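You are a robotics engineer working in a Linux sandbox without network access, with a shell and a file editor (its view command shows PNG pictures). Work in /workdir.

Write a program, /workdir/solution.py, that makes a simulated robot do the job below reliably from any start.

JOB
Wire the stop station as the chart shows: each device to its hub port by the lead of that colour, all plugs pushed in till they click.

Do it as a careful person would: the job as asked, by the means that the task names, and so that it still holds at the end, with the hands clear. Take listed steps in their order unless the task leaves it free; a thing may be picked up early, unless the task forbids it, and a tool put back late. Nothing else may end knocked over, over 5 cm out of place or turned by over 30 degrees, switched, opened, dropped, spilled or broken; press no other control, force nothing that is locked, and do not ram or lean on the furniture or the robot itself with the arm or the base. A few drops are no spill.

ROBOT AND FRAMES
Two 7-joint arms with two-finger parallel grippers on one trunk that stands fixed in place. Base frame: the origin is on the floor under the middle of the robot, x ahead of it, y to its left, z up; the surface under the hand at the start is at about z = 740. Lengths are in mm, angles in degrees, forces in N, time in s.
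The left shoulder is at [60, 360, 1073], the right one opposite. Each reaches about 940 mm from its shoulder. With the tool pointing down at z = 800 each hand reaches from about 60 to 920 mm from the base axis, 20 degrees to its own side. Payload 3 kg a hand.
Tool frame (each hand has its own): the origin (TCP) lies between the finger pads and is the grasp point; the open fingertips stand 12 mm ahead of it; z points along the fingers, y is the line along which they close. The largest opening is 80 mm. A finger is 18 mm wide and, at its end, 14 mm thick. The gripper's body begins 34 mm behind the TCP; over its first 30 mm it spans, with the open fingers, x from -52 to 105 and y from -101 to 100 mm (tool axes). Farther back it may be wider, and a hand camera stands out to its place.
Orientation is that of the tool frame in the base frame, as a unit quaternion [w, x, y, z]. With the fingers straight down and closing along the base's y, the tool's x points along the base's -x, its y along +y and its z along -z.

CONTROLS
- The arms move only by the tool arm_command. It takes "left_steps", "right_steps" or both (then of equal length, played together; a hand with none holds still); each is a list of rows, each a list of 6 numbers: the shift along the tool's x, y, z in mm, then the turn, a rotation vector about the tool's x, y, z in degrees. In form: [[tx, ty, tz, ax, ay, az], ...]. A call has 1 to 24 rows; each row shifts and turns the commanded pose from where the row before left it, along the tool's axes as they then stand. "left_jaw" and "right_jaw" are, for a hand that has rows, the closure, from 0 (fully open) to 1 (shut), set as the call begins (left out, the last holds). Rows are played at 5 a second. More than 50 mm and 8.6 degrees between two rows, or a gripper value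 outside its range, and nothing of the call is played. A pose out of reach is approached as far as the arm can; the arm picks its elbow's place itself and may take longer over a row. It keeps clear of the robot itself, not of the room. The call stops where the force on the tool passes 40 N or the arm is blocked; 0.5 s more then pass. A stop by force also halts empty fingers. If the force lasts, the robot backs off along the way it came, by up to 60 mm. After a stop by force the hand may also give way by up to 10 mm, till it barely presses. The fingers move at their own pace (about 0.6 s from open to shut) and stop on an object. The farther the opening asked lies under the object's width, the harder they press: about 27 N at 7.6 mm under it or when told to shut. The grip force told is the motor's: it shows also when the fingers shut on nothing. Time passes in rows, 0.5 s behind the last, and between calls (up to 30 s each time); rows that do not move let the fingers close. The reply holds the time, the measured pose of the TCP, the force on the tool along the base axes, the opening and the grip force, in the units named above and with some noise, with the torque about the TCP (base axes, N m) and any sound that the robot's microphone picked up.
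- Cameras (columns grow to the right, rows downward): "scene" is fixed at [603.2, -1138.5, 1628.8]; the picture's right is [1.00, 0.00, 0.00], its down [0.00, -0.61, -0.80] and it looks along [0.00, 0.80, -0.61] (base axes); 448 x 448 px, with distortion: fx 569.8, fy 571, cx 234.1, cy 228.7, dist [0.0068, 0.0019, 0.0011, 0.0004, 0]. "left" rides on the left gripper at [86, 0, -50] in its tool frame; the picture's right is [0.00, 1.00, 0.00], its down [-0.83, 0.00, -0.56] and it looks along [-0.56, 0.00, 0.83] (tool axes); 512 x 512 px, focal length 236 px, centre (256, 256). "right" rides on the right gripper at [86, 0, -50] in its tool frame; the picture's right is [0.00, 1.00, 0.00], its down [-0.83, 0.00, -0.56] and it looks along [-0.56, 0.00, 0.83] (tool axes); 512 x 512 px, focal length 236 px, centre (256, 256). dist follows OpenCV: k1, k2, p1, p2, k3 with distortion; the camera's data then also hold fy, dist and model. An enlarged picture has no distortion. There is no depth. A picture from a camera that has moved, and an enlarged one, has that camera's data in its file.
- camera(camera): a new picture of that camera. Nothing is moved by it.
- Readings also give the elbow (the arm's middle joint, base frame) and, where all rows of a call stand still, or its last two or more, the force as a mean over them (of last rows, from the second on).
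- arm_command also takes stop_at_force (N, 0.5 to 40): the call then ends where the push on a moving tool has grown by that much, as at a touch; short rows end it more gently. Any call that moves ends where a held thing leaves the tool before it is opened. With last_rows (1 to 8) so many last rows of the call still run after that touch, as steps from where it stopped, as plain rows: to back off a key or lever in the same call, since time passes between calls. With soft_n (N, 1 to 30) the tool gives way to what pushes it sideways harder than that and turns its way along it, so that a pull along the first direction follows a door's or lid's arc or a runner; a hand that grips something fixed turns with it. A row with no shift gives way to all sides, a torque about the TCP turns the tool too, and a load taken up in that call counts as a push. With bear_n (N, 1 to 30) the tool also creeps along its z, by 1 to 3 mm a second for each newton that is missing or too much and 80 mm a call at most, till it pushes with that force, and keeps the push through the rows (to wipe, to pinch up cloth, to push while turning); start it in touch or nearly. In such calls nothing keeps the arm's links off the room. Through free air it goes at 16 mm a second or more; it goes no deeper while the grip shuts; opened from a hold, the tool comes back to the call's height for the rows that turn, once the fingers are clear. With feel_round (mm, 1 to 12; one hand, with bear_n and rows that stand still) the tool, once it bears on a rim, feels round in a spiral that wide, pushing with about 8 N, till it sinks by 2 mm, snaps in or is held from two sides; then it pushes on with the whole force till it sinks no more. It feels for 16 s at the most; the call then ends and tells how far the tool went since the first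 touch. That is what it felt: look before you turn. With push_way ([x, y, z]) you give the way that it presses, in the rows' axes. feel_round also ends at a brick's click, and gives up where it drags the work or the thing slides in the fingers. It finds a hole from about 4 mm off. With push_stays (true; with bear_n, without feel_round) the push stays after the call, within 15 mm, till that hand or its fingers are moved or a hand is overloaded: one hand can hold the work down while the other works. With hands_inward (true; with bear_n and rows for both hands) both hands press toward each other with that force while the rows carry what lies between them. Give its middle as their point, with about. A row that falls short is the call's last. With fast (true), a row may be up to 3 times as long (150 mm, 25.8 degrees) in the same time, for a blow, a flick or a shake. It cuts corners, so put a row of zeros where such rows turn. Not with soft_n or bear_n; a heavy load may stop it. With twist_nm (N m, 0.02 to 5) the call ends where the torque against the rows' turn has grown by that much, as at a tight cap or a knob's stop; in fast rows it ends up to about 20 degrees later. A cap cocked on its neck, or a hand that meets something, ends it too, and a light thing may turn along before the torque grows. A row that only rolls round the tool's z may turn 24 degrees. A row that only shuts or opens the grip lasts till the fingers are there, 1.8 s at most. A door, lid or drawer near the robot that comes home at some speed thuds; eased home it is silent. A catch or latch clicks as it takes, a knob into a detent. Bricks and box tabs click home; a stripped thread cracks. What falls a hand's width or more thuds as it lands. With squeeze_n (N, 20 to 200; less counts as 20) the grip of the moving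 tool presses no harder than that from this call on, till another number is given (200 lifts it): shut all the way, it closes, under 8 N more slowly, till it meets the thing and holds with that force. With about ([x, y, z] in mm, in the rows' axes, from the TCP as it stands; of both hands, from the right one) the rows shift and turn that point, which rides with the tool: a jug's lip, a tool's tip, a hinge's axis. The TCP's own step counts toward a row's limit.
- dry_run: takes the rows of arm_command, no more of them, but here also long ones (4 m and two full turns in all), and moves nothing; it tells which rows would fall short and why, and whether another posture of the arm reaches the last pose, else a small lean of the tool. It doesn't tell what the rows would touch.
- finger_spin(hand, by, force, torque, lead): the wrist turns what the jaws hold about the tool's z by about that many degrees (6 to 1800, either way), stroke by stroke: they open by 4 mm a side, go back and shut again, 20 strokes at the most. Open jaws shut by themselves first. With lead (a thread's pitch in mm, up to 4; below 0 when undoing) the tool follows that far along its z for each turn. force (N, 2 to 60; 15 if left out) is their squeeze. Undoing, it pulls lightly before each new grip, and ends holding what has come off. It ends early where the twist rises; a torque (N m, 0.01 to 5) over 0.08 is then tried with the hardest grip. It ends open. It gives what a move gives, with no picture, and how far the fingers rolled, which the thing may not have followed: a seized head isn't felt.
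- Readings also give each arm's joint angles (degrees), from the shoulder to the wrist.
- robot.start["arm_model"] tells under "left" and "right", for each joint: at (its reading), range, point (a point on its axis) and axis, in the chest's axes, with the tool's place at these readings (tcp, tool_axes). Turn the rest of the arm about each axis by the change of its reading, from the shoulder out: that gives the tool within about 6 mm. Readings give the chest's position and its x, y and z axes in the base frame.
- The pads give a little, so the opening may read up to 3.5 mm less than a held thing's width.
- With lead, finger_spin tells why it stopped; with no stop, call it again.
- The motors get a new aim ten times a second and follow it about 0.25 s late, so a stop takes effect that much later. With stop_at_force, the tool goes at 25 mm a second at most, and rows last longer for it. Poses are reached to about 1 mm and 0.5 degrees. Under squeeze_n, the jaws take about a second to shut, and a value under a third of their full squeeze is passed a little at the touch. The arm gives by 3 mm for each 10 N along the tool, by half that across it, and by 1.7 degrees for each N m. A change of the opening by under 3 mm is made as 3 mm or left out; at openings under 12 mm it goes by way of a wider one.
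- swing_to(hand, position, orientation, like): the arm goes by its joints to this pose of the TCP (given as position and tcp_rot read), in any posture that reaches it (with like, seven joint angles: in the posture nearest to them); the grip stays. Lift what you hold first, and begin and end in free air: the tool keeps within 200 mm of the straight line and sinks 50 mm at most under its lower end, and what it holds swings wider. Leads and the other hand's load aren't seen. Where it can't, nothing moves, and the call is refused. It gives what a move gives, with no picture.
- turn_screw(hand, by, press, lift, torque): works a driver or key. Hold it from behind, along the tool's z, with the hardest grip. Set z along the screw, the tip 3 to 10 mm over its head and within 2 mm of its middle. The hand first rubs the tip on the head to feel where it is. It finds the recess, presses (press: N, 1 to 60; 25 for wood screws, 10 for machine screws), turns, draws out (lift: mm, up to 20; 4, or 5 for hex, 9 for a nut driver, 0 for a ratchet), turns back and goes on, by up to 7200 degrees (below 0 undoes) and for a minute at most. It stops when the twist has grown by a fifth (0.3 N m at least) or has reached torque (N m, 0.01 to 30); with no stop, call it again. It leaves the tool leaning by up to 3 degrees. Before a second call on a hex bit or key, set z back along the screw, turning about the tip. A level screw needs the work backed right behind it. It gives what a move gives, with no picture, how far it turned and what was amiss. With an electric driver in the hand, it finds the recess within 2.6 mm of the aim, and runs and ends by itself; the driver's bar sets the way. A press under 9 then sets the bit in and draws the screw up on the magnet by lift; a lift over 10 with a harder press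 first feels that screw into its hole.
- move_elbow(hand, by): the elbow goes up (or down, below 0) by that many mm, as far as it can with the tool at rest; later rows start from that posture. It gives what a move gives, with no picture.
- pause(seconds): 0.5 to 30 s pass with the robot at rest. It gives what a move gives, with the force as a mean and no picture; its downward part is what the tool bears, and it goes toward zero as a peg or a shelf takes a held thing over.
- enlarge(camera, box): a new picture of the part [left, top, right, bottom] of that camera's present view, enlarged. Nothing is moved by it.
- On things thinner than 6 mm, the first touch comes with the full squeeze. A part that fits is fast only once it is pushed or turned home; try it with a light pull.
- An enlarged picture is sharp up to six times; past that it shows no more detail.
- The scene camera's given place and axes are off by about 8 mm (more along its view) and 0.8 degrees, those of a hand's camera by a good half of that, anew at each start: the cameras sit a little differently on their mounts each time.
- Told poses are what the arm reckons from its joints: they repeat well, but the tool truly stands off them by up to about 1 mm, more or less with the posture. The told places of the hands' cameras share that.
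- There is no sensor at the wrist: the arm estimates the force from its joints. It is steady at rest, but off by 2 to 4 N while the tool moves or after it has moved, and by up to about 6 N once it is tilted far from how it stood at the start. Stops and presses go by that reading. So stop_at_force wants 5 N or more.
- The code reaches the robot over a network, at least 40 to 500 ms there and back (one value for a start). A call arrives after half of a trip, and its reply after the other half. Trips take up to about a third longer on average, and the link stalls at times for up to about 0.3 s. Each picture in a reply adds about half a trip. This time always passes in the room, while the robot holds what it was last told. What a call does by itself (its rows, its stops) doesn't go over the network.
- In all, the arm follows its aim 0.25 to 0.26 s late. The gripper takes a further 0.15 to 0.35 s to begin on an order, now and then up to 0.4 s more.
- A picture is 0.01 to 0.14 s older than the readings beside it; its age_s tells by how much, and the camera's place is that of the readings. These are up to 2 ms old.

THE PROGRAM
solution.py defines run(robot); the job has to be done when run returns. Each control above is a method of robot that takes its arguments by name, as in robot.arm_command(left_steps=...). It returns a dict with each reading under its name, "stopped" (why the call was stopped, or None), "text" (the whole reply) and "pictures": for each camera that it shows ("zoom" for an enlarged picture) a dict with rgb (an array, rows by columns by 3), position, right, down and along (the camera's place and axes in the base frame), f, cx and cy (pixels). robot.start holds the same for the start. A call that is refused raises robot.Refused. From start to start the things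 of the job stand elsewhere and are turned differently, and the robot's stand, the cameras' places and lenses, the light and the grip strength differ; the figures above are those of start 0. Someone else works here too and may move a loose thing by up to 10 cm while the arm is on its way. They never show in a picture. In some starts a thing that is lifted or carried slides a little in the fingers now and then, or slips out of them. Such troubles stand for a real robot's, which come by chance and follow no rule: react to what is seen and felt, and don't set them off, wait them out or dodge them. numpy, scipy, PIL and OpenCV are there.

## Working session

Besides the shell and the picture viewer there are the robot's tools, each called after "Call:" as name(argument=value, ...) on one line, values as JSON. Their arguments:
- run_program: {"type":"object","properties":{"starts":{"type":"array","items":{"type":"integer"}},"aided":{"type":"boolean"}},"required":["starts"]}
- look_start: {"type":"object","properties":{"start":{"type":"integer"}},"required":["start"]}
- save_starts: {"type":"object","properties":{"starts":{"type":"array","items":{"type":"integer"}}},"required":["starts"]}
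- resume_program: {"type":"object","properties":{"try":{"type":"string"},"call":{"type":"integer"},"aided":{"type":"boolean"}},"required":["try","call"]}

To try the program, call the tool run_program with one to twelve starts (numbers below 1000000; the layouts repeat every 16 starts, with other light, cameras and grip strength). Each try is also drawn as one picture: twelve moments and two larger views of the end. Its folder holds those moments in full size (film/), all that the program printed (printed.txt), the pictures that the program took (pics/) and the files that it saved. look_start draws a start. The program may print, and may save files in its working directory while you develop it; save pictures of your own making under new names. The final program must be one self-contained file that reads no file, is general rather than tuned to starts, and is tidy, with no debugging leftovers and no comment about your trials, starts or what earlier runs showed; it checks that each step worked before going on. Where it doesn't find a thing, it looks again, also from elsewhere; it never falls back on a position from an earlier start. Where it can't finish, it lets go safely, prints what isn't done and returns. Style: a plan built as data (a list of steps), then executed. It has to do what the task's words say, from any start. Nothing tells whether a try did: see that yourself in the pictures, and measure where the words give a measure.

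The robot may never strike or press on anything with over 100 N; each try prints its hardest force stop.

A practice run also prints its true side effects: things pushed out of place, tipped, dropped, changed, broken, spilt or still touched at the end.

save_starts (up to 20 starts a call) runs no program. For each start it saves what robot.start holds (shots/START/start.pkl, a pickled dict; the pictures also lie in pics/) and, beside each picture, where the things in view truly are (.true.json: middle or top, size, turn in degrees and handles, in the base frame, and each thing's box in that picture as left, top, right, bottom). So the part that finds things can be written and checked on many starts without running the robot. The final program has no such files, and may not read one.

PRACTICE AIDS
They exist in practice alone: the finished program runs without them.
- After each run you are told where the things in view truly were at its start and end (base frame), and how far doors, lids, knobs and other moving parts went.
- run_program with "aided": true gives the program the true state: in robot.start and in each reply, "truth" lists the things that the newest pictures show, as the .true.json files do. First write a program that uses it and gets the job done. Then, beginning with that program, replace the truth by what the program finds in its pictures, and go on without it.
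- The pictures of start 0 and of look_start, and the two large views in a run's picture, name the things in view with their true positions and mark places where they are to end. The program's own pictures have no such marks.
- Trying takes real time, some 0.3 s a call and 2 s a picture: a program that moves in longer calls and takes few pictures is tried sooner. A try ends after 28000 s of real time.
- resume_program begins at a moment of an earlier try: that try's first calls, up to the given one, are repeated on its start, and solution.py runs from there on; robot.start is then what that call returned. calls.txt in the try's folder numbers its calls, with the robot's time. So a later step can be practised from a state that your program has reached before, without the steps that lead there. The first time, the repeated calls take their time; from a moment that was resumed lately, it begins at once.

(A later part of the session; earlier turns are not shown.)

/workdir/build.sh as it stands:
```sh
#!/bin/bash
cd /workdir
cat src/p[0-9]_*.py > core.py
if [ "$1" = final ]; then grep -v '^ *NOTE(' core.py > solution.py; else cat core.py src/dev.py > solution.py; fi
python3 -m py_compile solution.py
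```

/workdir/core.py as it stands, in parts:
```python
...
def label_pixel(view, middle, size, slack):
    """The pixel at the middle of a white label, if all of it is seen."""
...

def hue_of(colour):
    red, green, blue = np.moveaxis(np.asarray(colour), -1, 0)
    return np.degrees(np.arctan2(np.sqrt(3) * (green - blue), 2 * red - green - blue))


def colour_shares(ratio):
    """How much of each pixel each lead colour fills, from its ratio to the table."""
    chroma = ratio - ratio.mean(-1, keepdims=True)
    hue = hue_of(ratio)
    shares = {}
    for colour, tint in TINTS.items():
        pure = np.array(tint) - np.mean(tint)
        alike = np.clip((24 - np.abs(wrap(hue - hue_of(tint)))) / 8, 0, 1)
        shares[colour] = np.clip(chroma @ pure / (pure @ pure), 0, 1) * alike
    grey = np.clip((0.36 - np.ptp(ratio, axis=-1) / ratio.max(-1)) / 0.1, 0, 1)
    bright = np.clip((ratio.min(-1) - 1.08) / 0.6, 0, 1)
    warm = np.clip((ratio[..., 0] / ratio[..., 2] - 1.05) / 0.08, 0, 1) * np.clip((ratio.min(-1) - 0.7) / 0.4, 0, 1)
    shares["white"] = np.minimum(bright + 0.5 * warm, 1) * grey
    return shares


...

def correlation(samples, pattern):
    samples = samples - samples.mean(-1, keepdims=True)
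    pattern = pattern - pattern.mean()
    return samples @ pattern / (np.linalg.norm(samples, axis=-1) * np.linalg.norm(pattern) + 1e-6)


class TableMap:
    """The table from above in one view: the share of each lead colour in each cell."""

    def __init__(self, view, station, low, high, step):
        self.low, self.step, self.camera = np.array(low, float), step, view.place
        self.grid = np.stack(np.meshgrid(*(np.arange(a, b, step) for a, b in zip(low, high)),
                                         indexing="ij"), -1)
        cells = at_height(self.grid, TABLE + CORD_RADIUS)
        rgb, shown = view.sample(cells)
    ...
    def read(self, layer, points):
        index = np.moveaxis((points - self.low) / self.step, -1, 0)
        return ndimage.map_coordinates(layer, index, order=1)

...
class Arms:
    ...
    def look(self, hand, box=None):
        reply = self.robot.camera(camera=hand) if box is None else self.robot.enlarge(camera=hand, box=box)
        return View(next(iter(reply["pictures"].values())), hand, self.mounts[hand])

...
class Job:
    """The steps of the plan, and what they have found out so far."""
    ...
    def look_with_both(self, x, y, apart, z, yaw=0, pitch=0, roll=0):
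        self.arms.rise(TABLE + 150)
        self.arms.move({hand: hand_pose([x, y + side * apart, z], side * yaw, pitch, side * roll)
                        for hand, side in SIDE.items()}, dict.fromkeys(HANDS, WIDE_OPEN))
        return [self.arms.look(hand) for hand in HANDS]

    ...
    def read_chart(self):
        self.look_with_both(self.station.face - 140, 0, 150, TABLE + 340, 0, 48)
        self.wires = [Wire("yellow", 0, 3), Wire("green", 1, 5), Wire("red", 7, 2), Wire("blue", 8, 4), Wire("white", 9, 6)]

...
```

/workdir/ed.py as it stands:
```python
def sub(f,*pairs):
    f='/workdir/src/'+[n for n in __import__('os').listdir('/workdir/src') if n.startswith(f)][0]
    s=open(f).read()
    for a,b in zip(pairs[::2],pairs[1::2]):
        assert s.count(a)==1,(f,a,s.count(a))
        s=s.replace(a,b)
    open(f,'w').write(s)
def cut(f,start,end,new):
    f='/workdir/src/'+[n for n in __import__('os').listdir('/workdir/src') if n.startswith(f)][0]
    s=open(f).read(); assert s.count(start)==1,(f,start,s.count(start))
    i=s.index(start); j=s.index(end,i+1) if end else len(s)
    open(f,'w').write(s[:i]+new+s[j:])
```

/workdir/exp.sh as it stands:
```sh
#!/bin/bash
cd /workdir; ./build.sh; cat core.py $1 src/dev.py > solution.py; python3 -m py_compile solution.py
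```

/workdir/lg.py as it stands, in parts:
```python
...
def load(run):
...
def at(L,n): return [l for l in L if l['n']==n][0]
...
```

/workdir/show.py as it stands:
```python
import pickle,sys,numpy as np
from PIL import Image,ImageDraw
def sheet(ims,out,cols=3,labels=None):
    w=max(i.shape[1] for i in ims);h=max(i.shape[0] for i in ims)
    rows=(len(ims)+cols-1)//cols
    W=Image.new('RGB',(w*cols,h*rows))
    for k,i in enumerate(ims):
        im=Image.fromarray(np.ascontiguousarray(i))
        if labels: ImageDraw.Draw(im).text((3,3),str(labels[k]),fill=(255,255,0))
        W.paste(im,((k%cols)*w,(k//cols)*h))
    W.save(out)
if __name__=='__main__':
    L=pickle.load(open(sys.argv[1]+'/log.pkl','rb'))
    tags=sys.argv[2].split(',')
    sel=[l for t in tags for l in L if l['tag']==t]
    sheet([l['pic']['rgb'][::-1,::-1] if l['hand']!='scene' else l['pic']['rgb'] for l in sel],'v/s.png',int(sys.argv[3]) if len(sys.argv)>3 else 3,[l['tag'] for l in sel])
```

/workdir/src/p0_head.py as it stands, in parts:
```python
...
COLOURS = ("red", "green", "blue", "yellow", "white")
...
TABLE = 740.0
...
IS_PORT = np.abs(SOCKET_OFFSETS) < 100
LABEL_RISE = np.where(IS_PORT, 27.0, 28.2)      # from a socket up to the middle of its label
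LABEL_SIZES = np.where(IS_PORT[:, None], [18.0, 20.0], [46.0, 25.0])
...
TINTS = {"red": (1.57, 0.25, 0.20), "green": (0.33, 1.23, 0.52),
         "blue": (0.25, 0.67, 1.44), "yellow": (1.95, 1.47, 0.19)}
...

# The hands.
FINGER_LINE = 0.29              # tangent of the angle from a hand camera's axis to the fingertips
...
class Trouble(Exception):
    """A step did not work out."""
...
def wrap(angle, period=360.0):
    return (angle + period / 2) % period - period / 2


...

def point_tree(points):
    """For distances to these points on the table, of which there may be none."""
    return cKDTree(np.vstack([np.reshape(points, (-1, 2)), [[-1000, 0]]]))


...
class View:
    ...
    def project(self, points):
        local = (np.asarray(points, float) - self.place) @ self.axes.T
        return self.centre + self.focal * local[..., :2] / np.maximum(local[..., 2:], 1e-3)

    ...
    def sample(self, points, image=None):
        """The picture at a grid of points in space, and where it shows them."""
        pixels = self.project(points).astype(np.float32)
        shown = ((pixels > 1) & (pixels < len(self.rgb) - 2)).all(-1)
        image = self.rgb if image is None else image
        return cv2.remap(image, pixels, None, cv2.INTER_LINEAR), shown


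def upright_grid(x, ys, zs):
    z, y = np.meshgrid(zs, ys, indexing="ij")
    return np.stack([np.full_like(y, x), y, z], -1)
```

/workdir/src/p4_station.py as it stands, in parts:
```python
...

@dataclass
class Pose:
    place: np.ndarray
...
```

```bash
cd /workdir && cat src/p6_job.py
```

```text
# ---------------------------------------------------------------- the job

class Job:
    """The steps of the plan, and what they have found out so far."""

    def __init__(self, robot):
        self.arms = Arms(robot)
        self.station = None
        self.wires = []
        self.setbacks = Counter()           # by a lead's colour and the kind of way that was tried
        self.wire = self.way = None         # the lead in work, and what is being done with it
        self.way_back = {}                  # for a hand with a plug, the poses that lay it down again
        self.seats = {}                     # for a hand, the pose in which its plug clicked in

    def open_wires(self):
        return [wire for wire in self.wires if wire not in self.station.wired]

    def look_with_both(self, x, y, apart, z, yaw=0, pitch=0, roll=0):
        self.arms.rise(TABLE + 150)
        self.arms.move({hand: hand_pose([x, y + side * apart, z], side * yaw, pitch, side * roll)
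                        for hand, side in SIDE.items()}, dict.fromkeys(HANDS, WIDE_OPEN))
        return [self.arms.look(hand) for hand in HANDS]

    def overview(self, face, middle):
        views = self.look_with_both(face - 240, middle + 20, 220, TABLE + 300)
        self.arms.put_elbows_out()
        return views

    def survey(self):
        """Finds the sockets, the table's edge and the cameras' true mounts."""
        views = self.look_with_both(540, 0, 220, TABLE + 270)
        self.arms.put_elbows_out()
        labels = find_rail(views)
        face, middle = labels[:, 0].mean(), labels[[0, -1], 1].mean()
        for back, apart, height, *angles in SURVEY_POSES:
            views += self.look_with_both(face - back, middle, apart, TABLE + height, *angles)
        self.arms.mounts, labels = calibrate(views, labels)
        edge = find_edge(self.overview(face, middle), face)
        self.station = Station(labels - np.outer(LABEL_RISE, [0, 0, 1]), edge)
        NOTE(self.station.face, self.station.sockets[4], edge)

    def read_chart(self):
        self.look_with_both(self.station.face - 140, 0, 150, TABLE + 340, 0, 48)
        self.wires = [Wire("yellow", 0, 3), Wire("green", 1, 5), Wire("red", 7, 2), Wire("blue", 8, 4), Wire("white", 9, 6)]

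    def planners(self, maps, colours):
        """A planner for each of these leads, from the map that shows it best."""
        leads = {colour: max((m.lead(colour) for m in maps), key=Lead.clearness) for colour in colours}
        covered = {colour: np.concatenate([m.covered(colour) for m in maps]) for colour in COLOURS}
        covered.update({colour: np.concatenate([covered[colour], lead.points()]) for colour, lead in leads.items()})
        return {colour: Planner(self.arms, self.station, lead, covered[colour],
                                np.concatenate([covered[c] for c in COLOURS if c != colour]))
                for colour, lead in leads.items()}

    def scan(self):
        station = self.station
        maps = [TableMap(view, station, [station.edge - 90, view.place[1] - 480],
                         [station.face + 60, view.place[1] + 480], 1.5)
                for view in self.overview(station.face, station.middle)]
        return self.planners(maps, [wire.colour for wire in self.open_wires()])

    def close_look(self, hand, place):
        return TableMap(self.arms.look(hand), self.station, place - 140, place + 140, 1.0)

    def lay_out(self):
        """Chooses the handiest lead and draws it to where both hands can take its plugs."""
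        for _ in range(6):
            planners = self.scan()
            options = []
            for wire in self.open_wires():
                planner = planners[wire.colour]
                covers = sum((self.station.depth_under(other.lead.points(), [wire]) > 0).sum()
                             for other in planners.values() if other is not planner)
                extra = 5 * min(planner.lead.buried, 4) + 0.02 * covers - 6 * (wire is self.wire)
                options += [(way.cost + extra + 5 * self.setbacks[wire.colour, type(way)], wire, way)
                            for way in planner.ways() if way]
            NOTE(options, planners)
            if not options:
                break
            _, self.wire, self.way = min(options, key=lambda option: option[0])
            if isinstance(self.way, Taking):
                return
            self.draw(self.way, planners[self.wire.colour])
        raise Trouble("no lead lies where it can be taken")

    def waiting_pose(self, hand, other_ys):
        y = max([SIDE[hand] * y + 420 for y in other_ys] + [240])
        return hand_pose([self.station.face - 260, SIDE[hand] * y, TABLE + 260])

    def draw(self, drag, planner):
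        """Pinches the cord and draws it along the table."""
        arms, hand, grip = self.arms, drag.hand, drag.path[0]
        waiting = self.waiting_pose(OTHER[hand], [pose.place[1] for pose in drag.path])
        arms.move({hand: grip.moved(0, 0, 85), OTHER[hand]: waiting}, {hand: CORD_OPENING})
        seen = self.close_look(hand, grip.place[:2]).covered(self.wire.colour)
        near = seen[np.linalg.norm(seen - grip.place[:2], axis=1) < 10]
        if len(near) < 25 or np.percentile(planner.own.query(seen)[0], 85) > 9:
            raise Trouble(f"the {self.wire.colour} lead has moved")
        shift = at_height(near.mean(0) - grip.place[:2], 0)
        arms.lower(hand, grip.moved(*shift))
        arms.set_opening(hand, SHUT)
        if not 1 < arms.width(hand) < 7:
            raise Trouble(f"the {self.wire.colour} cord was missed")
        arms.move({hand: [pose.moved(*shift) for pose in drag.path[1:]]}, pace=12.0)
        arms.let_go(hand)

    def find_plug(self, hand, plug):
        """Looks at a plug from close by; gives it as it lies now, and the poses to take it."""
        arms, colour = self.arms, self.wire.colour
        hover = plug_pose(plug.place - 15 * heading(plug.yaw), TABLE + 85, np.clip(plug.yaw, -60, 60))
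        if self.way_back:
            self.make_room(OTHER[hand], hover)
        arms.move({hand: hover}, {hand: PLUG_OPENING})
        planner = self.planners([self.close_look(hand, plug.place)], [colour])[colour]
        held = arms.pose(OTHER[hand]).place[:2]
        seen = sorted((p for p in planner.lead.plugs if np.linalg.norm(p.place - held) > 70),
                      key=lambda p: np.linalg.norm(p.place - plug.place))
        NOTE(plug, *seen)
        if not seen:
            raise Trouble(f"the {colour} plug is not seen")
        return seen[0], list(planner.grips(hand, *seen, margin=-3.0))

    def make_room(self, hand, other_pose):
        """Moves the hand that holds a plug out of the way of a pose; tells whether it had to."""
        pose = start = self.arms.pose(hand)
        while gap_between(pose, other_pose) < 6:
            pose = pose.moved(*(12 * SIDE[hand] * start.axes[:2, 1]), 2)
        if pose is not start:
            self.arms.move({hand: pose}, pace=15.0)
        return pose is not start

    def pick(self, hand, grip):
        self.arms.lower(hand, grip)
        self.arms.set_opening(hand, SHUT)
        if not self.arms.holds_plug(hand):
            raise Trouble(f"the {self.wire.colour} plug was missed")
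        self.way_back[hand] = [grip]

    def take_first_plug(self):
        """Takes one plug and holds it aside."""
        arms, hand = self.arms, self.way.first
        plug = self.way.plugs[hand]
        arms.move({hand: plug_pose(plug.place, TABLE + 130, plug.yaw),
                   OTHER[hand]: self.waiting_pose(OTHER[hand], [plug.place[1]])}, {hand: PLUG_OPENING})
        seen, grips = self.find_plug(hand, plug)
        if np.linalg.norm(seen.place - plug.place) > 15 or not grips:
            raise Trouble(f"the {self.wire.colour} lead has moved")
        self.pick(hand, grips[0])
        arms.move({hand: [grips[0].moved(0, 0, 12), self.way.aside]}, pace=14.0)
        self.way_back[hand] = [self.way.aside, grips[0].moved(0, 0, 20), grips[0]]

    def take_second_plug(self):
        """Takes the other plug, wherever the cord has left it."""
        first = self.way.first
        hand, plug = OTHER[first], self.way.plugs[OTHER[first]]
        for _ in range(5):
            seen, grips = self.find_plug(hand, plug)
            moved, plug = np.linalg.norm(seen.place - plug.place), seen
            if not grips:
                break
            clear = [grip for grip in grips if gap_between(grip, self.arms.pose(first)) >= 6]
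            if not clear:
                self.make_room(first, grips[0])
            elif moved < 12:
                self.pick(hand, clear[0])
                return
        raise Trouble(f"the second {self.wire.colour} plug does not lie free")

    def socket_of(self, hand):
        return self.station.sockets[(min if hand == "left" else max)(self.wire.device, self.wire.port)]

    def door_pose(self, hand, back=0.0, out=0.0, up=0.0):
        """The hand with its plug's nose just before its socket."""
        x, y, z = self.socket_of(hand)
        return plug_pose([x - PLUG_HALF - 6 - back, y + SIDE[hand] * out], z + up, 0, -SIDE[hand] * ROLL)

    def hub_hand(self):
        return "left" if self.wire.port < self.wire.device else "right"

    def check_held(self):
        if not all(self.arms.holds_plug(hand) for hand in self.way_back if hand not in self.seats):
            raise Trouble(f"a {self.wire.colour} plug has slipped out")

    def carry_to_rail(self):
        arms, hand = self.arms, self.hub_hand()
        span = self.socket_of("left")[1] - self.socket_of("right")[1]
        goals = {hand: self.door_pose(hand, 10, 0, 50),
                 OTHER[hand]: self.door_pose(OTHER[hand], 20, max(0, 235 - span), 40)}
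        arms.move({h: [arms.pose(h).at_height(TABLE + 100), goals[h]] for h in HANDS}, pace=25.0)
        self.check_held()

    def plug_in(self, hand):
        """Feels the plug into its socket and pushes till it clicks."""
        arms, door = self.arms, self.door_pose(hand)
        for attempt in range(3):
            arms.move({hand: door}, pace=20.0)
            self.check_held()
            NOTE(arms.look(hand) and "")
            reply = arms.command({hand: np.zeros((4, 6))}, bear_n=22, feel_round=5 + 3 * attempt,
                                 push_way=door.axes[0].tolist())
            NOTE(arms.pose(hand).place - door.place)
            if "snap" in reply.get("heard", ""):
                self.seats[hand] = arms.pose(hand)
                arms.let_go(hand)
                return
            arms.move({hand: arms.pose(hand).moved(-20, 0, 0)}, pace=10.0)
        raise Trouble(f"the {self.wire.colour} plug does not click in")

    def plug_into_hub(self):
        self.plug_in(self.hub_hand())

    def plug_into_device(self):
        hub_hand = self.hub_hand()
        hand = OTHER[hub_hand]
        self.arms.move({hub_hand: self.waiting_pose(hub_hand, [self.socket_of(hand)[1]])})
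        self.arms.move({hand: self.door_pose(hand, 5, 0, 30)}, pace=30.0)
        self.plug_in(hand)
        self.station.wired.append(self.wire)
        self.wire, self.way, self.way_back, self.seats = None, None, {}, {}

    def unplug(self, hand):
        """Takes a plug that is in its socket and pulls it out."""
        arms, seat = self.arms, self.seats.pop(hand)
        other = OTHER[hand]
        arms.move({hand: seat.moved(*(-70 * seat.axes[:, 2])), other: self.door_pose(other, 20, 35, 60)},
                  {hand: PLUG_OPENING - 3}, pace=30.0)
        arms.move({hand: seat}, pace=8.0, stop_at_force=15)
        arms.set_opening(hand, SHUT)
        arms.move({hand: seat.moved(-30, 0, 0)}, pace=4.0)

    def recover(self):
        """Lays the lead in work back where it was taken, and frees the hands."""
        arms = self.arms
        if self.way:
            self.setbacks[self.wire.colour, type(self.way)] += 1
        for hand in list(self.seats):
            self.unplug(hand)
        way_back, self.way_back, self.way = self.way_back, {}, None
        holding = [hand for hand in way_back if arms.holds_plug(hand)]
        for hand in HANDS:
            if hand not in holding:
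                arms.let_go(hand)
                ys = [pose.place[1] for h in holding for pose in way_back[h] + [arms.pose(h)]]
                arms.move({hand: [arms.pose(hand).moved(0, 0, 40), self.waiting_pose(hand, ys)]})
        if len(way_back) == 2 and holding:
            arms.move({h: [arms.pose(h).at_height(TABLE + 100), way_back[h][0].at_height(TABLE + 100),
                           way_back[h][0].moved(0, 0, 17)] for h in holding}, pace=20.0)
        for hand in reversed(holding):
            arms.move({hand: way_back[hand][:-1] + [way_back[hand][-1].moved(0, 0, 17)]}, pace=14.0)
            arms.lower(hand, way_back[hand][-1])
            arms.let_go(hand)
            arms.move({hand: self.waiting_pose(hand, [way_back[h][-1].place[1] for h in holding if h != hand])})

    def inspect(self):
        self.look_with_both(self.station.face - 170, self.station.middle, 150, TABLE + 200, 0, 15)


WIRING = [Job.lay_out, Job.take_first_plug, Job.take_second_plug, Job.carry_to_rail,
          Job.plug_into_hub, Job.plug_into_device]
PLAN = [[Job.survey], [Job.read_chart], *len(COLOURS) * [WIRING], [Job.inspect]]


def run(robot):
    job = Job(robot)
    for stage in PLAN:
        for attempt in range(4):
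            try:
                for step in stage:
                    NOTE(step.__name__)
                    step(job)
                break
            except Trouble as trouble:
                NOTE("TROUBLE", step.__name__, trouble, job.arms.look("left") and job.arms.look("right") and "")
                try:
                    job.recover()
                except Trouble as trouble:
                    NOTE("TROUBLE recover", trouble)
        else:
            print("GAVE UP", len(job.station.wired))
            return
    print("DONE")
```

```bash
cd /workdir && cat lg.py sh.py sm.py && ls runs | tr '\n' ' ' && head -40 runs/018_start11/trace.txt && python3 -c "
import pickle
L=pickle.load(open('runs/013_start2/log.pkl','rb'))
for e in L: print(e['tag'],e['hand'],e.get('box'),e['pic']['position'])
"
```

```text
import pickle,os,sys
os.chdir('/workdir'); exec(open('core.py').read())
np.set_printoptions(precision=1,suppress=True,linewidth=200)
def load(run):
    d='runs/%s_start%s'%tuple(run.split('.'))
    L=pickle.load(open(d+'/log.pkl','rb'))
    if not os.path.exists(d+'/cal.pkl'):
        V=[View(l['pic'],l['hand'],np.zeros(6)) for l in L if 'survey' in l['tag']]
        pickle.dump(calibrate(V[:10],find_rail(V[:2])),open(d+'/cal.pkl','wb'))
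    mounts,lab=pickle.load(open(d+'/cal.pkl','rb'))
    st=Station(lab-np.outer(LABEL_RISE,[0,0,1]),lab[:,0].mean()-342)
    for l in L:
        if l['hand']!='scene': l['view']=View(l['pic'],l['hand'],mounts[l['hand']])
    return L,st
def at(L,n): return [l for l in L if l['n']==n][0]
def pose_of(l,h=None):
    h=h or l['hand']; s=l['state']; w,x,y,z=s[h+'_tcp_rot']; return Pose(np.array(s[h+'_position']),Rotation.from_quat([x,y,z,w]).as_matrix())
def top(a): return np.ascontiguousarray(a[::-1,::-1])
import pickle,sys,numpy as np
from show import sheet
ims=[];labs=[]
cols=4
for a in sys.argv[1:]:
    if a.startswith('c='): cols=int(a[2:]); continue
    run,ns=a.split(':')
    L=pickle.load(open('runs/%s_start%s/log.pkl'%tuple(run.split('.')),'rb'))
    for n in ns.split(','):
        sel=[l for l in L if str(l['n'])==n] if n.isdigit() else ([L[int(n)]] if n[0]=='-' else [l for l in L if n in l['tag']])
        for l in sel:
            ims.append(l['pic']['rgb'][::-1,::-1] if l['hand']!='scene' else l['pic']['rgb']); labs.append(run+' '+l['tag']+' '+l['hand'])
sheet(ims,'v/s.png',cols,labs)
import sys,glob,re
for d in sorted(glob.glob('runs/%s_start*'%sys.argv[1]),key=lambda d:int(d.split('start')[1])):
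    if len(sys.argv)>2 and d.split('start')[1] not in sys.argv[2:]: continue
    L=open(d+'/trace.txt').read().split('\n'); out=[]; n='0'; F=0
    for i,l in enumerate(L):
        m=re.match(r'(\d+) ',l)
        if m: n=m.group(1)
        if l.startswith('  # ') and l.strip()=='#' and i+1<len(L):
            w=L[i+1].split()
            if len(w)>3 and w[2] in('take','drag'): out.append('%s:%s-%s%s(%s)'%(n,w[1],w[2][0].upper(),w[3][0],w[0]))
            elif i+1<len(L) and not L[i+1].strip(): out.append(n+':NOOPT')
        if 'TROUBLE' in l: out.append('\n    !%s %s\n   '%(n,l[12:130]))
        if l.startswith('SHORT'): out.append('[short %s]'%n)
        if 'limit at 40' in l: out.append('[40N %s]'%n)
        if 'left the tool' in l: out.append('[left %s]'%n)
        for h in ('snap','pop','thud'):
            if m and h in l[-25:]: out.append({'snap':'*'}.get(h,'[%s %s]'%(h,n)))
        if 'Traceback' in l: out.append('CRASH '+L[-3]+L[-2])
    print(d.split('_')[1],'(%d)'%(int(d.split('start')[1])%16),open(d+'/printed.txt').read().strip()[-200:].replace('\n',' | '),'\n   ',' '.join(out))
002_start0 003_start0 004_start0 005_start0 006_start0 007_start0 008_start0 009_start0 009_start5 009_start9 010_start0 011_start0 011_start1 011_start10 011_start11 011_start2 011_start3 011_start4 011_start5 011_start6 011_start7 011_start8 011_start9 012_start0 013_start0 013_start14 013_start2 013_start4 014_start0 015_start1 015_start13 015_start4 015_start6 016_start1 016_start11 016_start6 017_start2 018_start0 018_start1 018_start11 018_start2 018_start4 018_start6 019_start1 019_start3 019_start6 020_start0   # survey
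1 t 1.4 l [539.4, 220.6, 1009.9] F [0.0, -0.4, -0.3] w 80.0   
1 t 1.4 r [539.2, -219.7, 1010.4] F [0.2, 0.3, -0.6] w 80.0   
2 camera left
3 camera right
4 t 4.4 l [616.1, 147.7, 910.3] F [0.4, 0.3, -1.4] w 80.0   
4 t 4.4 r [615.6, -151.9, 909.3] F [-0.2, 0.6, 2.5] w 80.0   
5 camera left
6 camera right
7 t 7.4 l [699.7, 188.9, 900.3] F [-0.1, 0.9, 1.1] w 80.0   
7 t 7.4 r [700.1, -191.8, 900.5] F [-1.9, -0.3, -1.6] w 80.0   
8 camera left
9 camera right
10 t 10.0 l [740.4, 149.1, 843.9] F [-0.4, 1.7, -0.8] w 80.0   
10 t 10.0 r [740.1, -151.1, 844.3] F [-0.8, 0.7, 1.4] w 80.0   
11 camera left
12 camera right
13 t 11.7 l [740.3, 148.5, 890.0] F [0.3, 1.1, -1.0] w 80.0   
13 t 11.7 r [739.8, -151.0, 889.5] F [0.4, 0.8, 0.5] w 80.0   
14 t 13.3 l [690.0, 168.7, 865.8] F [0.8, 1.4, -0.9] w 80.0   
14 t 13.3 r [690.1, -171.8, 866.5] F [-0.4, 1.6, 4.3] w 80.0   
15 camera left
16 camera right
17 t 15.8 l [690.2, 168.7, 889.5] F [0.2, 0.4, -1.6] w 80.0   
17 t 15.8 r [689.1, -171.6, 889.0] F [0.8, 1.9, 2.1] w 80.0   
18 t 18.9 l [559.0, 236.6, 1040.2] F [-0.6, 1.4, -0.1] w 80.0   
18 t 18.9 r [560.4, -200.2, 1041.7] F [-0.6, 0.9, -0.8] w 80.0   
19 camera left
20 camera right
  # 794.8926421203778 [794.9  35.3 785.2] 452.0
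  # read_chart
21 t 21.9 l [655.4, 151.3, 1080.7] F [-0.5, 1.5, -1.2] w 80.0   
21 t 21.9 r [654.9, -150.1, 1080.3] F [0.1, 1.2, 2.9] w 80.0   
22 camera left
23 camera right
  # lay_out
24 t 25.4 l [555.6, 237.2, 1038.9] F [0.6, 1.4, 0.3] w 80.0   
24 t 25.4 r [555.7, -202.6, 1038.5] F [-0.3, 0.7, -0.2] w 80.0   
25 camera left
26 camera right
2 survey left None [ 453.   220.6 1060. ]
3 survey right None [ 453.7 -220.8 1060.4]
5 survey left None [463.5 251.6 910.5]
6 survey right None [463.2 -50.5 909.4]
8 survey left None [572.2 333.6 949.5]
9 survey right None [ 572.7 -132.9  950.5]
11 survey left None [589.8 250.5 862.5]
12 survey right None [590.7 -50.1 863.2]
14 survey left None [543.  240.7 856.7]
15 survey right None [543.9 -38.7 857.2]
18 read_chart left None [ 509.7  148.7 1049.4]
19 read_chart right None [ 509.  -149.9 1050.7]
20 read_chart left [106, 20, 406, 320] [ 509.7  148.7 1049.5]
21 read_chart right [106, 20, 406, 320] [ 508.7 -149.9 1050.8]
23 lay_out left None [ 418.4  338.  1089.9]
24 lay_out right None [ 418.  -104.1 1090.4]
34 lay_out left None [ 418.5  336.3 1089.9]
35 lay_out right None [ 418.  -104.5 1090.1]
38 take_first_plug left None [532.1 238.  840.9]
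40 take_first_plug left None [560.3 245.  842.5]
47 take_second_plug right None [552.7 183.4 842.4]
49 take_second_plug right None [564.5 182.3 841.7]
56 plug_into_hub left None [601.   57.8 801.3]
63 plug_into_device right None [ 601.4 -184.4  802.2]
69 lay_out left None [ 417.1  337.9 1090. ]
70 lay_out right None [ 418.2 -103.8 1091.2]
80 lay_out left None [ 418.2  337.6 1091.3]
81 lay_out right None [ 418.4 -103.9 1090. ]
84 take_first_plug left None [498.1 289.6 840. ]
91 take_second_plug right None [475.1 215.7 843.3]
92 take_second_plug left None [439.9 387.1 781.2]
93 take_second_plug right None [475.  215.8 843.3]
```

```bash
cd /workdir && python3 sh.py c=3 013.2:18,20,21 018.11:22,23,5 && python3 -c "
import json,glob
for s in range(16):
    t=json.load(open(glob.glob('shots/%d/**/*scene*.true.json'%s,recursive=True)[0]))
    things=t if isinstance(t,list) else t.get('things',t)
    print(s,[ (x['name'],x.get('centre'),x.get('size'),x.get('turn',x.get('yaw'))) for x in things if 'chart' in x['name'] or 'rail' in x['name']])
"
```

```text
0 []
1 []
2 []
3 []
4 []
5 []
6 []
7 []
8 []
9 []
10 []
11 []
12 []
13 []
14 []
15 []
```

View /workdir/v/s.png

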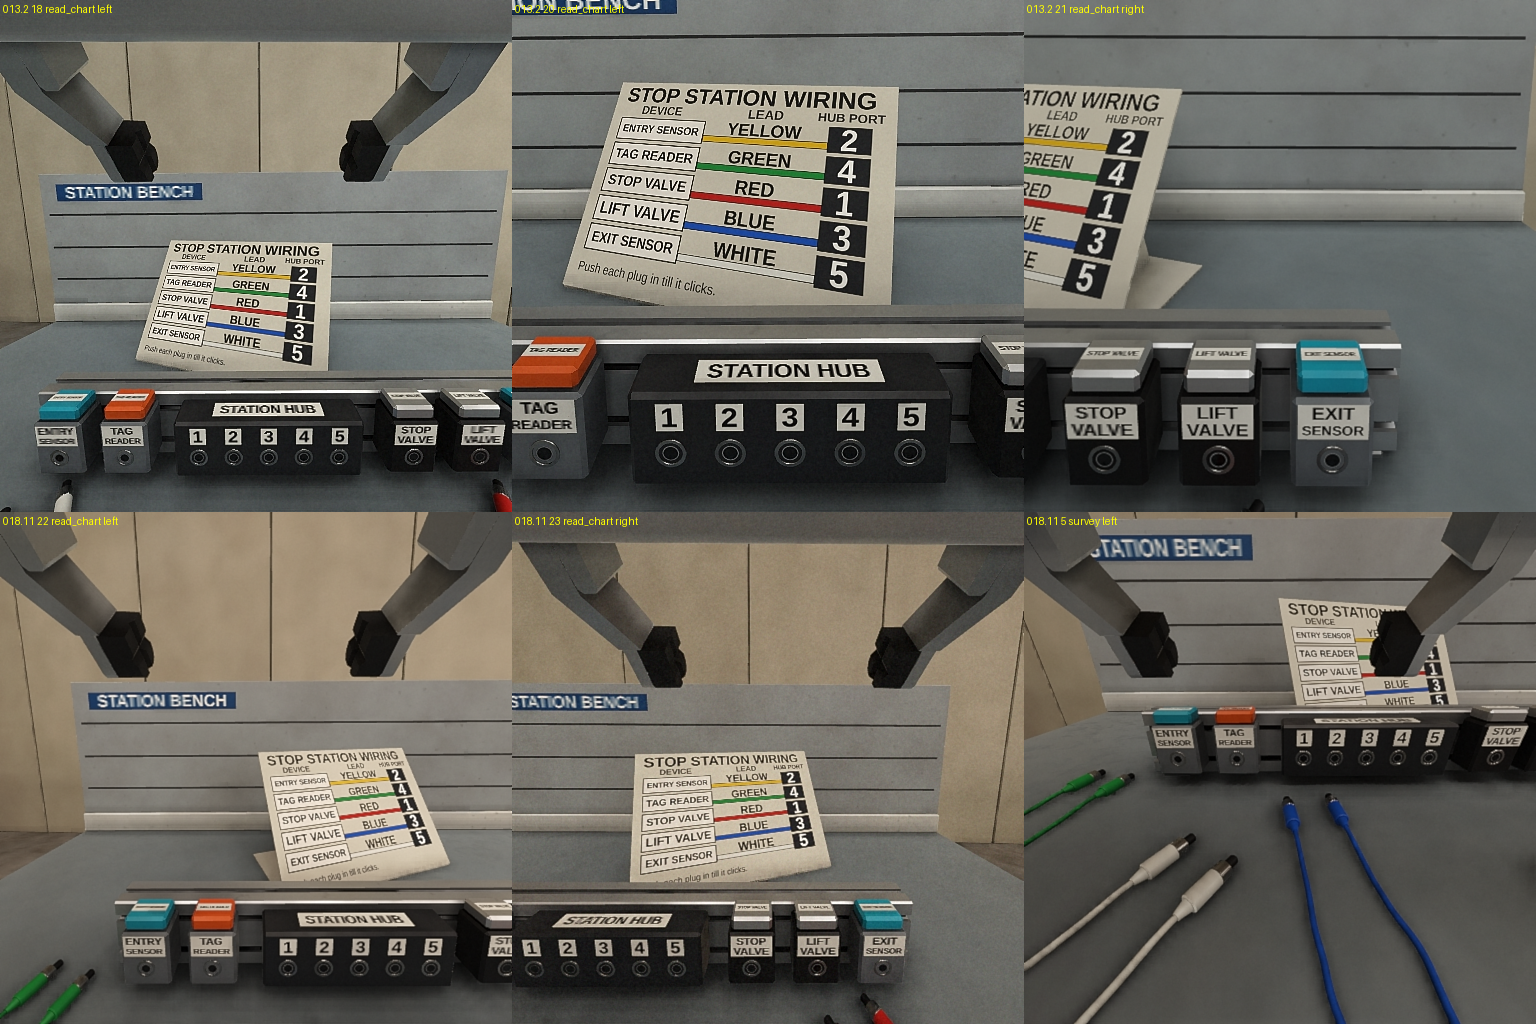

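```bash
cd /workdir && cat > src/p2_chart.py <<'EOF'


# ---------------------------------------------------------------- the chart

@dataclass
class Wire:
    """A row of the chart, with the numbers of its sockets along the rail."""
    colour: str
    device: int
    port: int


def hue_of(colour):
    red, green, blue = np.moveaxis(np.asarray(colour), -1, 0)
    return np.degrees(np.arctan2(np.sqrt(3) * (green - blue), 2 * red - green - blue))


def find_bars(view, face):
    """The left and right ends of the chart's coloured bars, on an upright plane behind the rail."""
    grid = upright_grid(face + 220, np.arange(520, -520, -0.7), TABLE + np.arange(330, 0, -0.7))
    rgb, shown = view.sample(grid)
    rgb = cv2.GaussianBlur(rgb, (0, 0), 1.0)
    vivid = shown & (np.ptp(rgb, axis=-1) > 0.45 * rgb.max(-1)) & (rgb.max(-1) > 50)
    candidates = []
    for tint in TINTS.values():
        parts, _ = ndimage.label(vivid & (np.abs(wrap(hue_of(rgb) - hue_of(tint))) < 25))
        candidates.append([])
        for number in np.flatnonzero(np.bincount(parts.ravel())[1:] > 400) + 1:
            points = grid[parts == number]
            middle = points.mean(0)
            _, spread, (way, *_) = np.linalg.svd(points - middle, full_matrices=False)
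            if spread[0] > 7 * spread[1] and abs(way[1]) > 0.8:
                ends = middle + np.outer(np.percentile((points - middle) @ way, [0.5, 99.5]), way)
                candidates[-1].append(ends[np.argsort(-ends[:, 1])])
    bars = min(product(*candidates), key=lambda bars: np.ptp(bars, axis=0).sum(), default=None)
    if bars is None or np.ptp(bars, axis=0)[:, 1].max() > 70:
        raise Trouble("the chart is not seen")
    return dict(zip(TINTS, bars))


def writing(paper, lines=1):
    """The dark writing on a patch, set in one line of a fixed size."""
    dark, light = np.percentile(paper, [4, 80])
    ink = np.clip((light - paper) / max(light - dark, 1), 0, 1)
    parts, _ = ndimage.label(ink > 0.45)
    ink[ndimage.binary_dilation(np.isin(parts, parts[[0, -1]]) & (parts > 0), iterations=2)] = 0
    third = len(ink) // 3
    words = []
    for line in np.split(ink, [third + ink[third:-third].sum(1).argmin()] if lines == 2 else []):
        left, top, width, height = cv2.boundingRect((line > 0.5).astype(np.uint8))
        if min(width, height) < 4:
            raise Trouble("some writing cannot be read")
        words += [cv2.resize(line[top:top + height, left:left + width], (round(32 * width / height), 32)),
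                  np.zeros((32, 13), np.float32)]
    text = cv2.resize(np.hstack(words[:-1]), (128, 16), interpolation=cv2.INTER_AREA)
    text = cv2.GaussianBlur(text, (0, 0), 1.5)
    return (text - text.mean(1, keepdims=True) / 2).ravel()


def label_writing(views, labels):
    """What each label on the rail says, from the view that shows it largest."""
    texts = []
    for middle, size, port in zip(labels, LABEL_SIZES, IS_PORT):
        across, down = (np.arange(half, -half, -0.25) for half in size / 2 - 0.7)
        grid = upright_grid(middle[0], middle[1] + across, middle[2] + down)
        whole = [view for view in views if label_pixel(view, middle, size, 4) is not None]
        if not whole:
            raise Trouble("a label is not seen")
        best = min(whole, key=lambda view: np.linalg.norm(view.place - middle))
        texts.append(writing(best.sample(grid)[0].mean(-1), 1 if port else 2))
    return np.array(texts)


def same_writing(texts, known, among):
    """For each text the number of the label that says the same."""
    numbers = np.flatnonzero(among)
    likeness = np.array([correlation(known[numbers], text) for text in texts])
    rows, columns = optimize.linear_sum_assignment(-likeness)
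    NOTE(np.round(likeness, 2).tolist())
    if (likeness[rows, columns] < np.maximum(likeness.max(1) - 0.03, 0.4)).any():
        raise Trouble("the chart cannot be read")
    return numbers[columns]


def read_rows(view, bars, known):
    """The wires that the chart asks for; the row without a coloured bar is the white one."""
    coloured = sorted(bars, key=lambda colour: -bars[colour][:, 2].mean())
    pixels = view.project(np.concatenate([bars[colour] for colour in coloured]))
    grey = view.rgb.mean(-1)

    def cells(mapping, box):
        spots = np.stack(np.meshgrid(np.arange(*box[:2], 0.003), np.arange(*box[2:], 0.012)), -1)
        return [cv2.remap(grey, cv2.perspectiveTransform(spots + [0, row], mapping).astype(np.float32), None,
                          cv2.INTER_LINEAR) for row in range(len(COLOURS))]

    layouts = []
    for white in range(len(COLOURS)):
        ends = np.array([[end, row] for row in range(len(COLOURS)) if row != white for end in (0, 1)], float)
        mapping, _ = cv2.findHomography(ends, pixels)
        misfit = np.abs(cv2.perspectiveTransform(ends[None], mapping) - pixels).max()
        layouts.append((max(map(np.median, cells(mapping, DIGIT_BOX))) + 10 * misfit, white, mapping))
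    _, white, mapping = min(layouts)
    NOTE([(round(float(a)), b) for a, b, c in layouts])
    devices = same_writing([writing(cell) for cell in cells(mapping, NAME_BOX)], known, ~IS_PORT)
    ports = same_writing([writing(-cell) for cell in cells(mapping, DIGIT_BOX)], known, IS_PORT)
    return [Wire(*row) for row in zip(coloured[:white] + ["white"] + coloured[white:], devices, ports)]
EOF
python3 - <<'EOF'
from ed import *
cut('p3','def hue_of','def colour_shares','')
cut('p3','def correlation','class TableMap','')
cut('p4','@dataclass\nclass Wire','@dataclass\nclass Station','')
sub('p0','def point_tree','''def correlation(samples, pattern):
    samples = samples - samples.mean(-1, keepdims=True)
    pattern = pattern - pattern.mean()
    return samples @ pattern / (np.linalg.norm(samples, axis=-1) * np.linalg.norm(pattern) + 1e-6)


def point_tree''',
'# The hands.','''# Cells of a chart's row: left and right in lengths of its bar, top and bottom in rows.
NAME_BOX, DIGIT_BOX = (-0.8, 0.0, -0.5, 0.1), (1.03, 1.33, -0.55, 0.2)

# The hands.''')
EOF
./build.sh; cat > t16.py <<'EOF'
exec(open('lg.py').read())
NOTE=print
ims=[]
for run,n in (('013.2',20),('013.2',18),('018.11',22),('018.11',23)):
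    L,st=load(run); v=at(L,n)['view']
    bars=find_bars(v,st.face); print({k:b.round() .tolist() for k,b in bars.items()})
    px=v.project(np.concatenate([bars[c] for c in ('yellow','green','red','blue')]))
    ends=np.array([[e,r] for r in range(4) for e in (0,1)],float)
    H,_=cv2.findHomography(ends,px)
    spots=np.stack(np.meshgrid(np.arange(-1,1.6,0.004),np.arange(-1,5,0.016)),-1)
    im=cv2.remap(v.rgb,cv2.perspectiveTransform(spots,H).astype(np.float32),None,cv2.INTER_LINEAR)
    for b in (NAME_BOX,DIGIT_BOX):
        for r in range(5): cv2.rectangle(im,(int((b[0]+1)/.004),int((b[2]+1+r)/.016)),(int((b[1]+1)/.004),int((b[3]+1+r)/.016)),(255,0,255),1)
    ims.append(im)
cv2.imwrite('v/s.png',np.vstack([np.hstack(ims[:2]),np.hstack(ims[2:])])[...,::-1])
EOF
python3 t16.py
```

```text
{'red': [[964.0, 240.0, 886.0], [964.0, 86.0, 867.0]], 'green': [[964.0, 231.0, 921.0], [964.0, 83.0, 906.0]], 'blue': [[964.0, 249.0, 848.0], [964.0, 90.0, 824.0]], 'yellow': [[964.0, 223.0, 953.0], [964.0, 80.0, 943.0]]}
{'red': [[964.0, 240.0, 885.0], [964.0, 86.0, 866.0]], 'green': [[964.0, 230.0, 920.0], [964.0, 84.0, 906.0]], 'blue': [[964.0, 248.0, 848.0], [964.0, 90.0, 824.0]], 'yellow': [[964.0, 223.0, 953.0], [964.0, 80.0, 943.0]]}
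{'red': [[1015.0, -17.0, 880.0], [1015.0, -137.0, 897.0]], 'green': [[1015.0, -7.0, 916.0], [1015.0, -117.0, 928.0]], 'blue': [[1015.0, -30.0, 841.0], [1015.0, -151.0, 863.0]], 'yellow': [[1015.0, 6.0, 950.0], [1015.0, -109.0, 959.0]]}
{'red': [[1015.0, -42.0, 881.0], [1015.0, -190.0, 898.0]], 'green': [[1015.0, -42.0, 917.0], [1015.0, -178.0, 929.0]], 'blue': [[1015.0, -46.0, 843.0], [1015.0, -195.0, 863.0]], 'yellow': [[1015.0, -39.0, 951.0], [1015.0, -178.0, 960.0]]}[ WARN:0@3.586] global loadsave.cpp:1063 imwrite_ Unsupported depth image for selected encoder is fallbacked to CV_8U.
```

View /workdir/v/s.png

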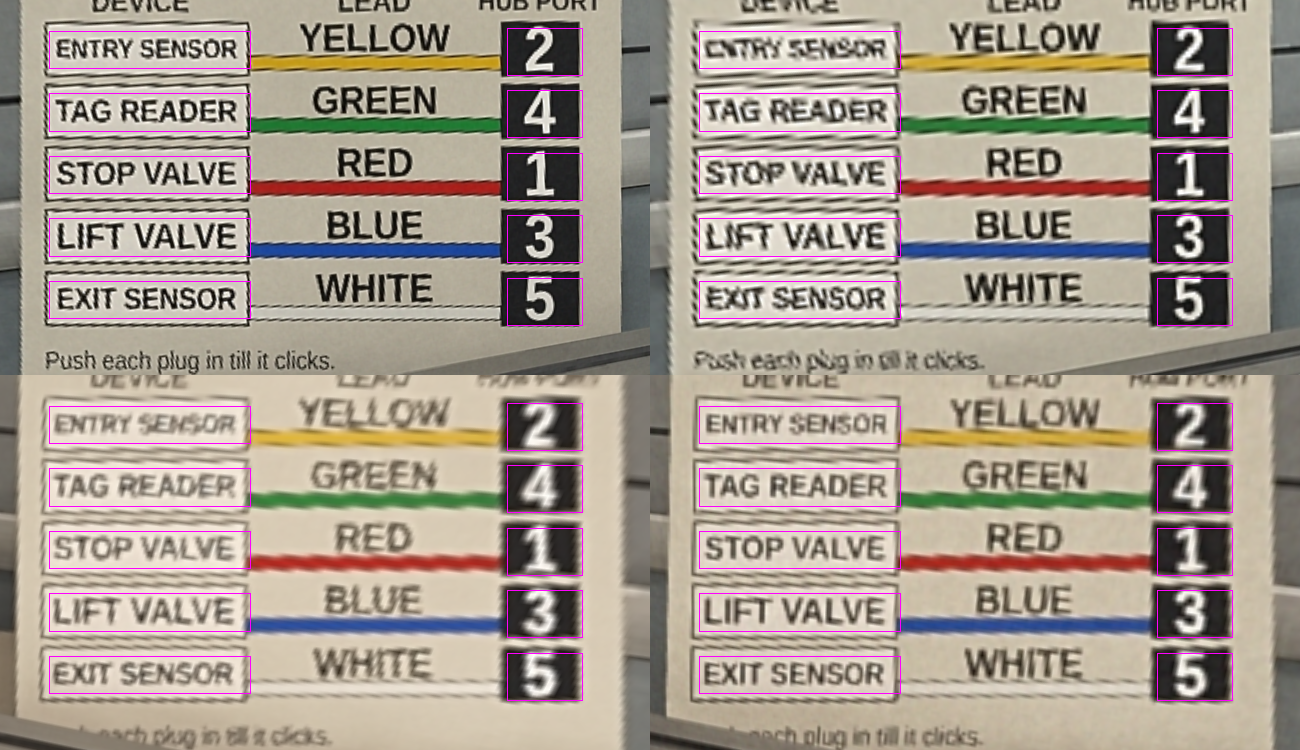

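```bash
cd /workdir && python3 - <<'EOF'
from ed import *
sub('p0','(-0.8, 0.0, -0.5, 0.1), (1.03, 1.33, -0.55, 0.2)','(-0.8, -0.015, -0.52, 0.06), (1.05, 1.27, -0.68, 0.24)')
sub('p2','def writing(','''def chart_box(view, bars):
    """The part of a picture that shows the chart's rows."""
    left, right = view.project(np.mean(list(bars.values()), axis=0))
    half = min(1.4 * np.linalg.norm(right - left), len(view.rgb) / 2)
    middle = np.clip(0.72 * left + 0.28 * right, half, len(view.rgb) - half)
    return [int(edge) for edge in (*(middle - half), *(middle + half))]


def writing(''')
cut('p6','    def read_chart','    def planners','''    def read_chart(self):
        """Reads the chart from enlarged pictures, till two readings agree."""
        face, readings = self.station.face, []
        for back, apart in ((140, 150), (190, 165), (110, 230)):
            for view in self.look_with_both(face - back, self.station.middle / 2, apart, TABLE + 340, 0, 48):
                try:
                    close = self.arms.look(view.hand, chart_box(view, find_bars(view, face)))
                    wires = read_rows(close, find_bars(close, face), self.label_texts)
                except Trouble as trouble:
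                    NOTE(trouble)
                    continue
                if wires in readings:
                    self.wires = wires
                    NOTE(wires)
                    return
                readings.append(wires)
        raise Trouble("the chart cannot be read")

''')
sub('p6','        edge = find_edge','        self.label_texts = label_writing(views, labels)\n        edge = find_edge',
'        self.station = None\n','        self.station = self.label_texts = None\n')
EOF
cat > e8.py <<'EOF'

PLAN = [[Job.survey], [Job.read_chart], [Job.scan]]
EOF
./exp.sh e8.py; cat > t16.py <<'EOF'
exec(open('lg.py').read())
NOTE=print
for run,n in (('013.2',20),('018.11',22),('018.11',23)):
    L,st=load(run); v=at(L,n)['view']
    V=[l['view'] for l in L if 'survey' in l['tag']][:10]
    known=label_writing(V,st.sockets+np.outer(LABEL_RISE,[0,0,1]))
    bars=find_bars(v,st.face); print(chart_box(v,bars))
    try: print(read_rows(v,bars,known))
    except Trouble as t: print(t)
EOF
python3 t16.py
```

```text
[113, 146, 474, 507]
[(176, 0), (120, 1), (102, 2), (128, 3), (38, 4)]
[[0.81, -0.06, 0.23, -0.01, 0.19], [0.08, -0.01, 0.13, -0.11, 0.35], [0.12, -0.02, 0.85, 0.07, -0.1], [0.15, 0.06, 0.1, 0.15, 0.22], [0.22, 0.05, 0.04, 0.17, 0.87]]
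the chart cannot be read
[72, 131, 240, 300]
[(186, 0), (164, 1), (145, 2), (181, 3), (116, 4)]
[[0.81, 0.08, 0.23, -0.02, 0.19], [-0.04, -0.04, -0.0, -0.05, 0.32], [0.26, -0.03, 0.92, 0.01, -0.03], [0.16, 0.0, 0.15, 0.14, 0.27], [0.18, 0.14, -0.01, 0.18, 0.85]]
the chart cannot be read
[188, 112, 390, 314]
[(181, 0), (148, 1), (125, 2), (160, 3), (96, 4)]
[[0.79, -0.01, 0.2, -0.01, 0.16], [0.04, -0.04, 0.01, -0.05, 0.28], [0.26, 0.02, 0.95, 0.06, 0.02], [0.15, -0.03, 0.12, 0.15, 0.26], [0.3, 0.13, -0.01, 0.2, 0.86]]
the chart cannot be read
```

```bash
cd /workdir && cat > t17.py <<'EOF'
exec(open('lg.py').read())
NOTE=lambda *a:0
_w=writing; P=[]
def writing(p,lines=1):
    t=_w(p,lines); a=cv2.resize(p-p.min(),(200,70)); a=a/a.max()*255; b=cv2.resize(t.reshape(16,128),(200,40)); b=(b-b.min())/np.ptp(b)*255
    P.append(np.pad(np.vstack([a,b]),2,constant_values=128)); return t
same_writing=lambda *a:[0]*5
for run,n in (('013.2',20),('018.11',23)):
    L,st=load(run); v=at(L,n)['view']
    V=[l['view'] for l in L if 'survey' in l['tag']][:10]
    known=label_writing(V,st.sockets+np.outer(LABEL_RISE,[0,0,1]))
    read_rows(v,find_bars(v,st.face),known)
cv2.imwrite('v/s.png',np.vstack([np.hstack(P[i:i+5]) for i in range(0,len(P),5)]).astype(np.uint8))
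EOF
python3 t17.py
```

```text
(no output)
```

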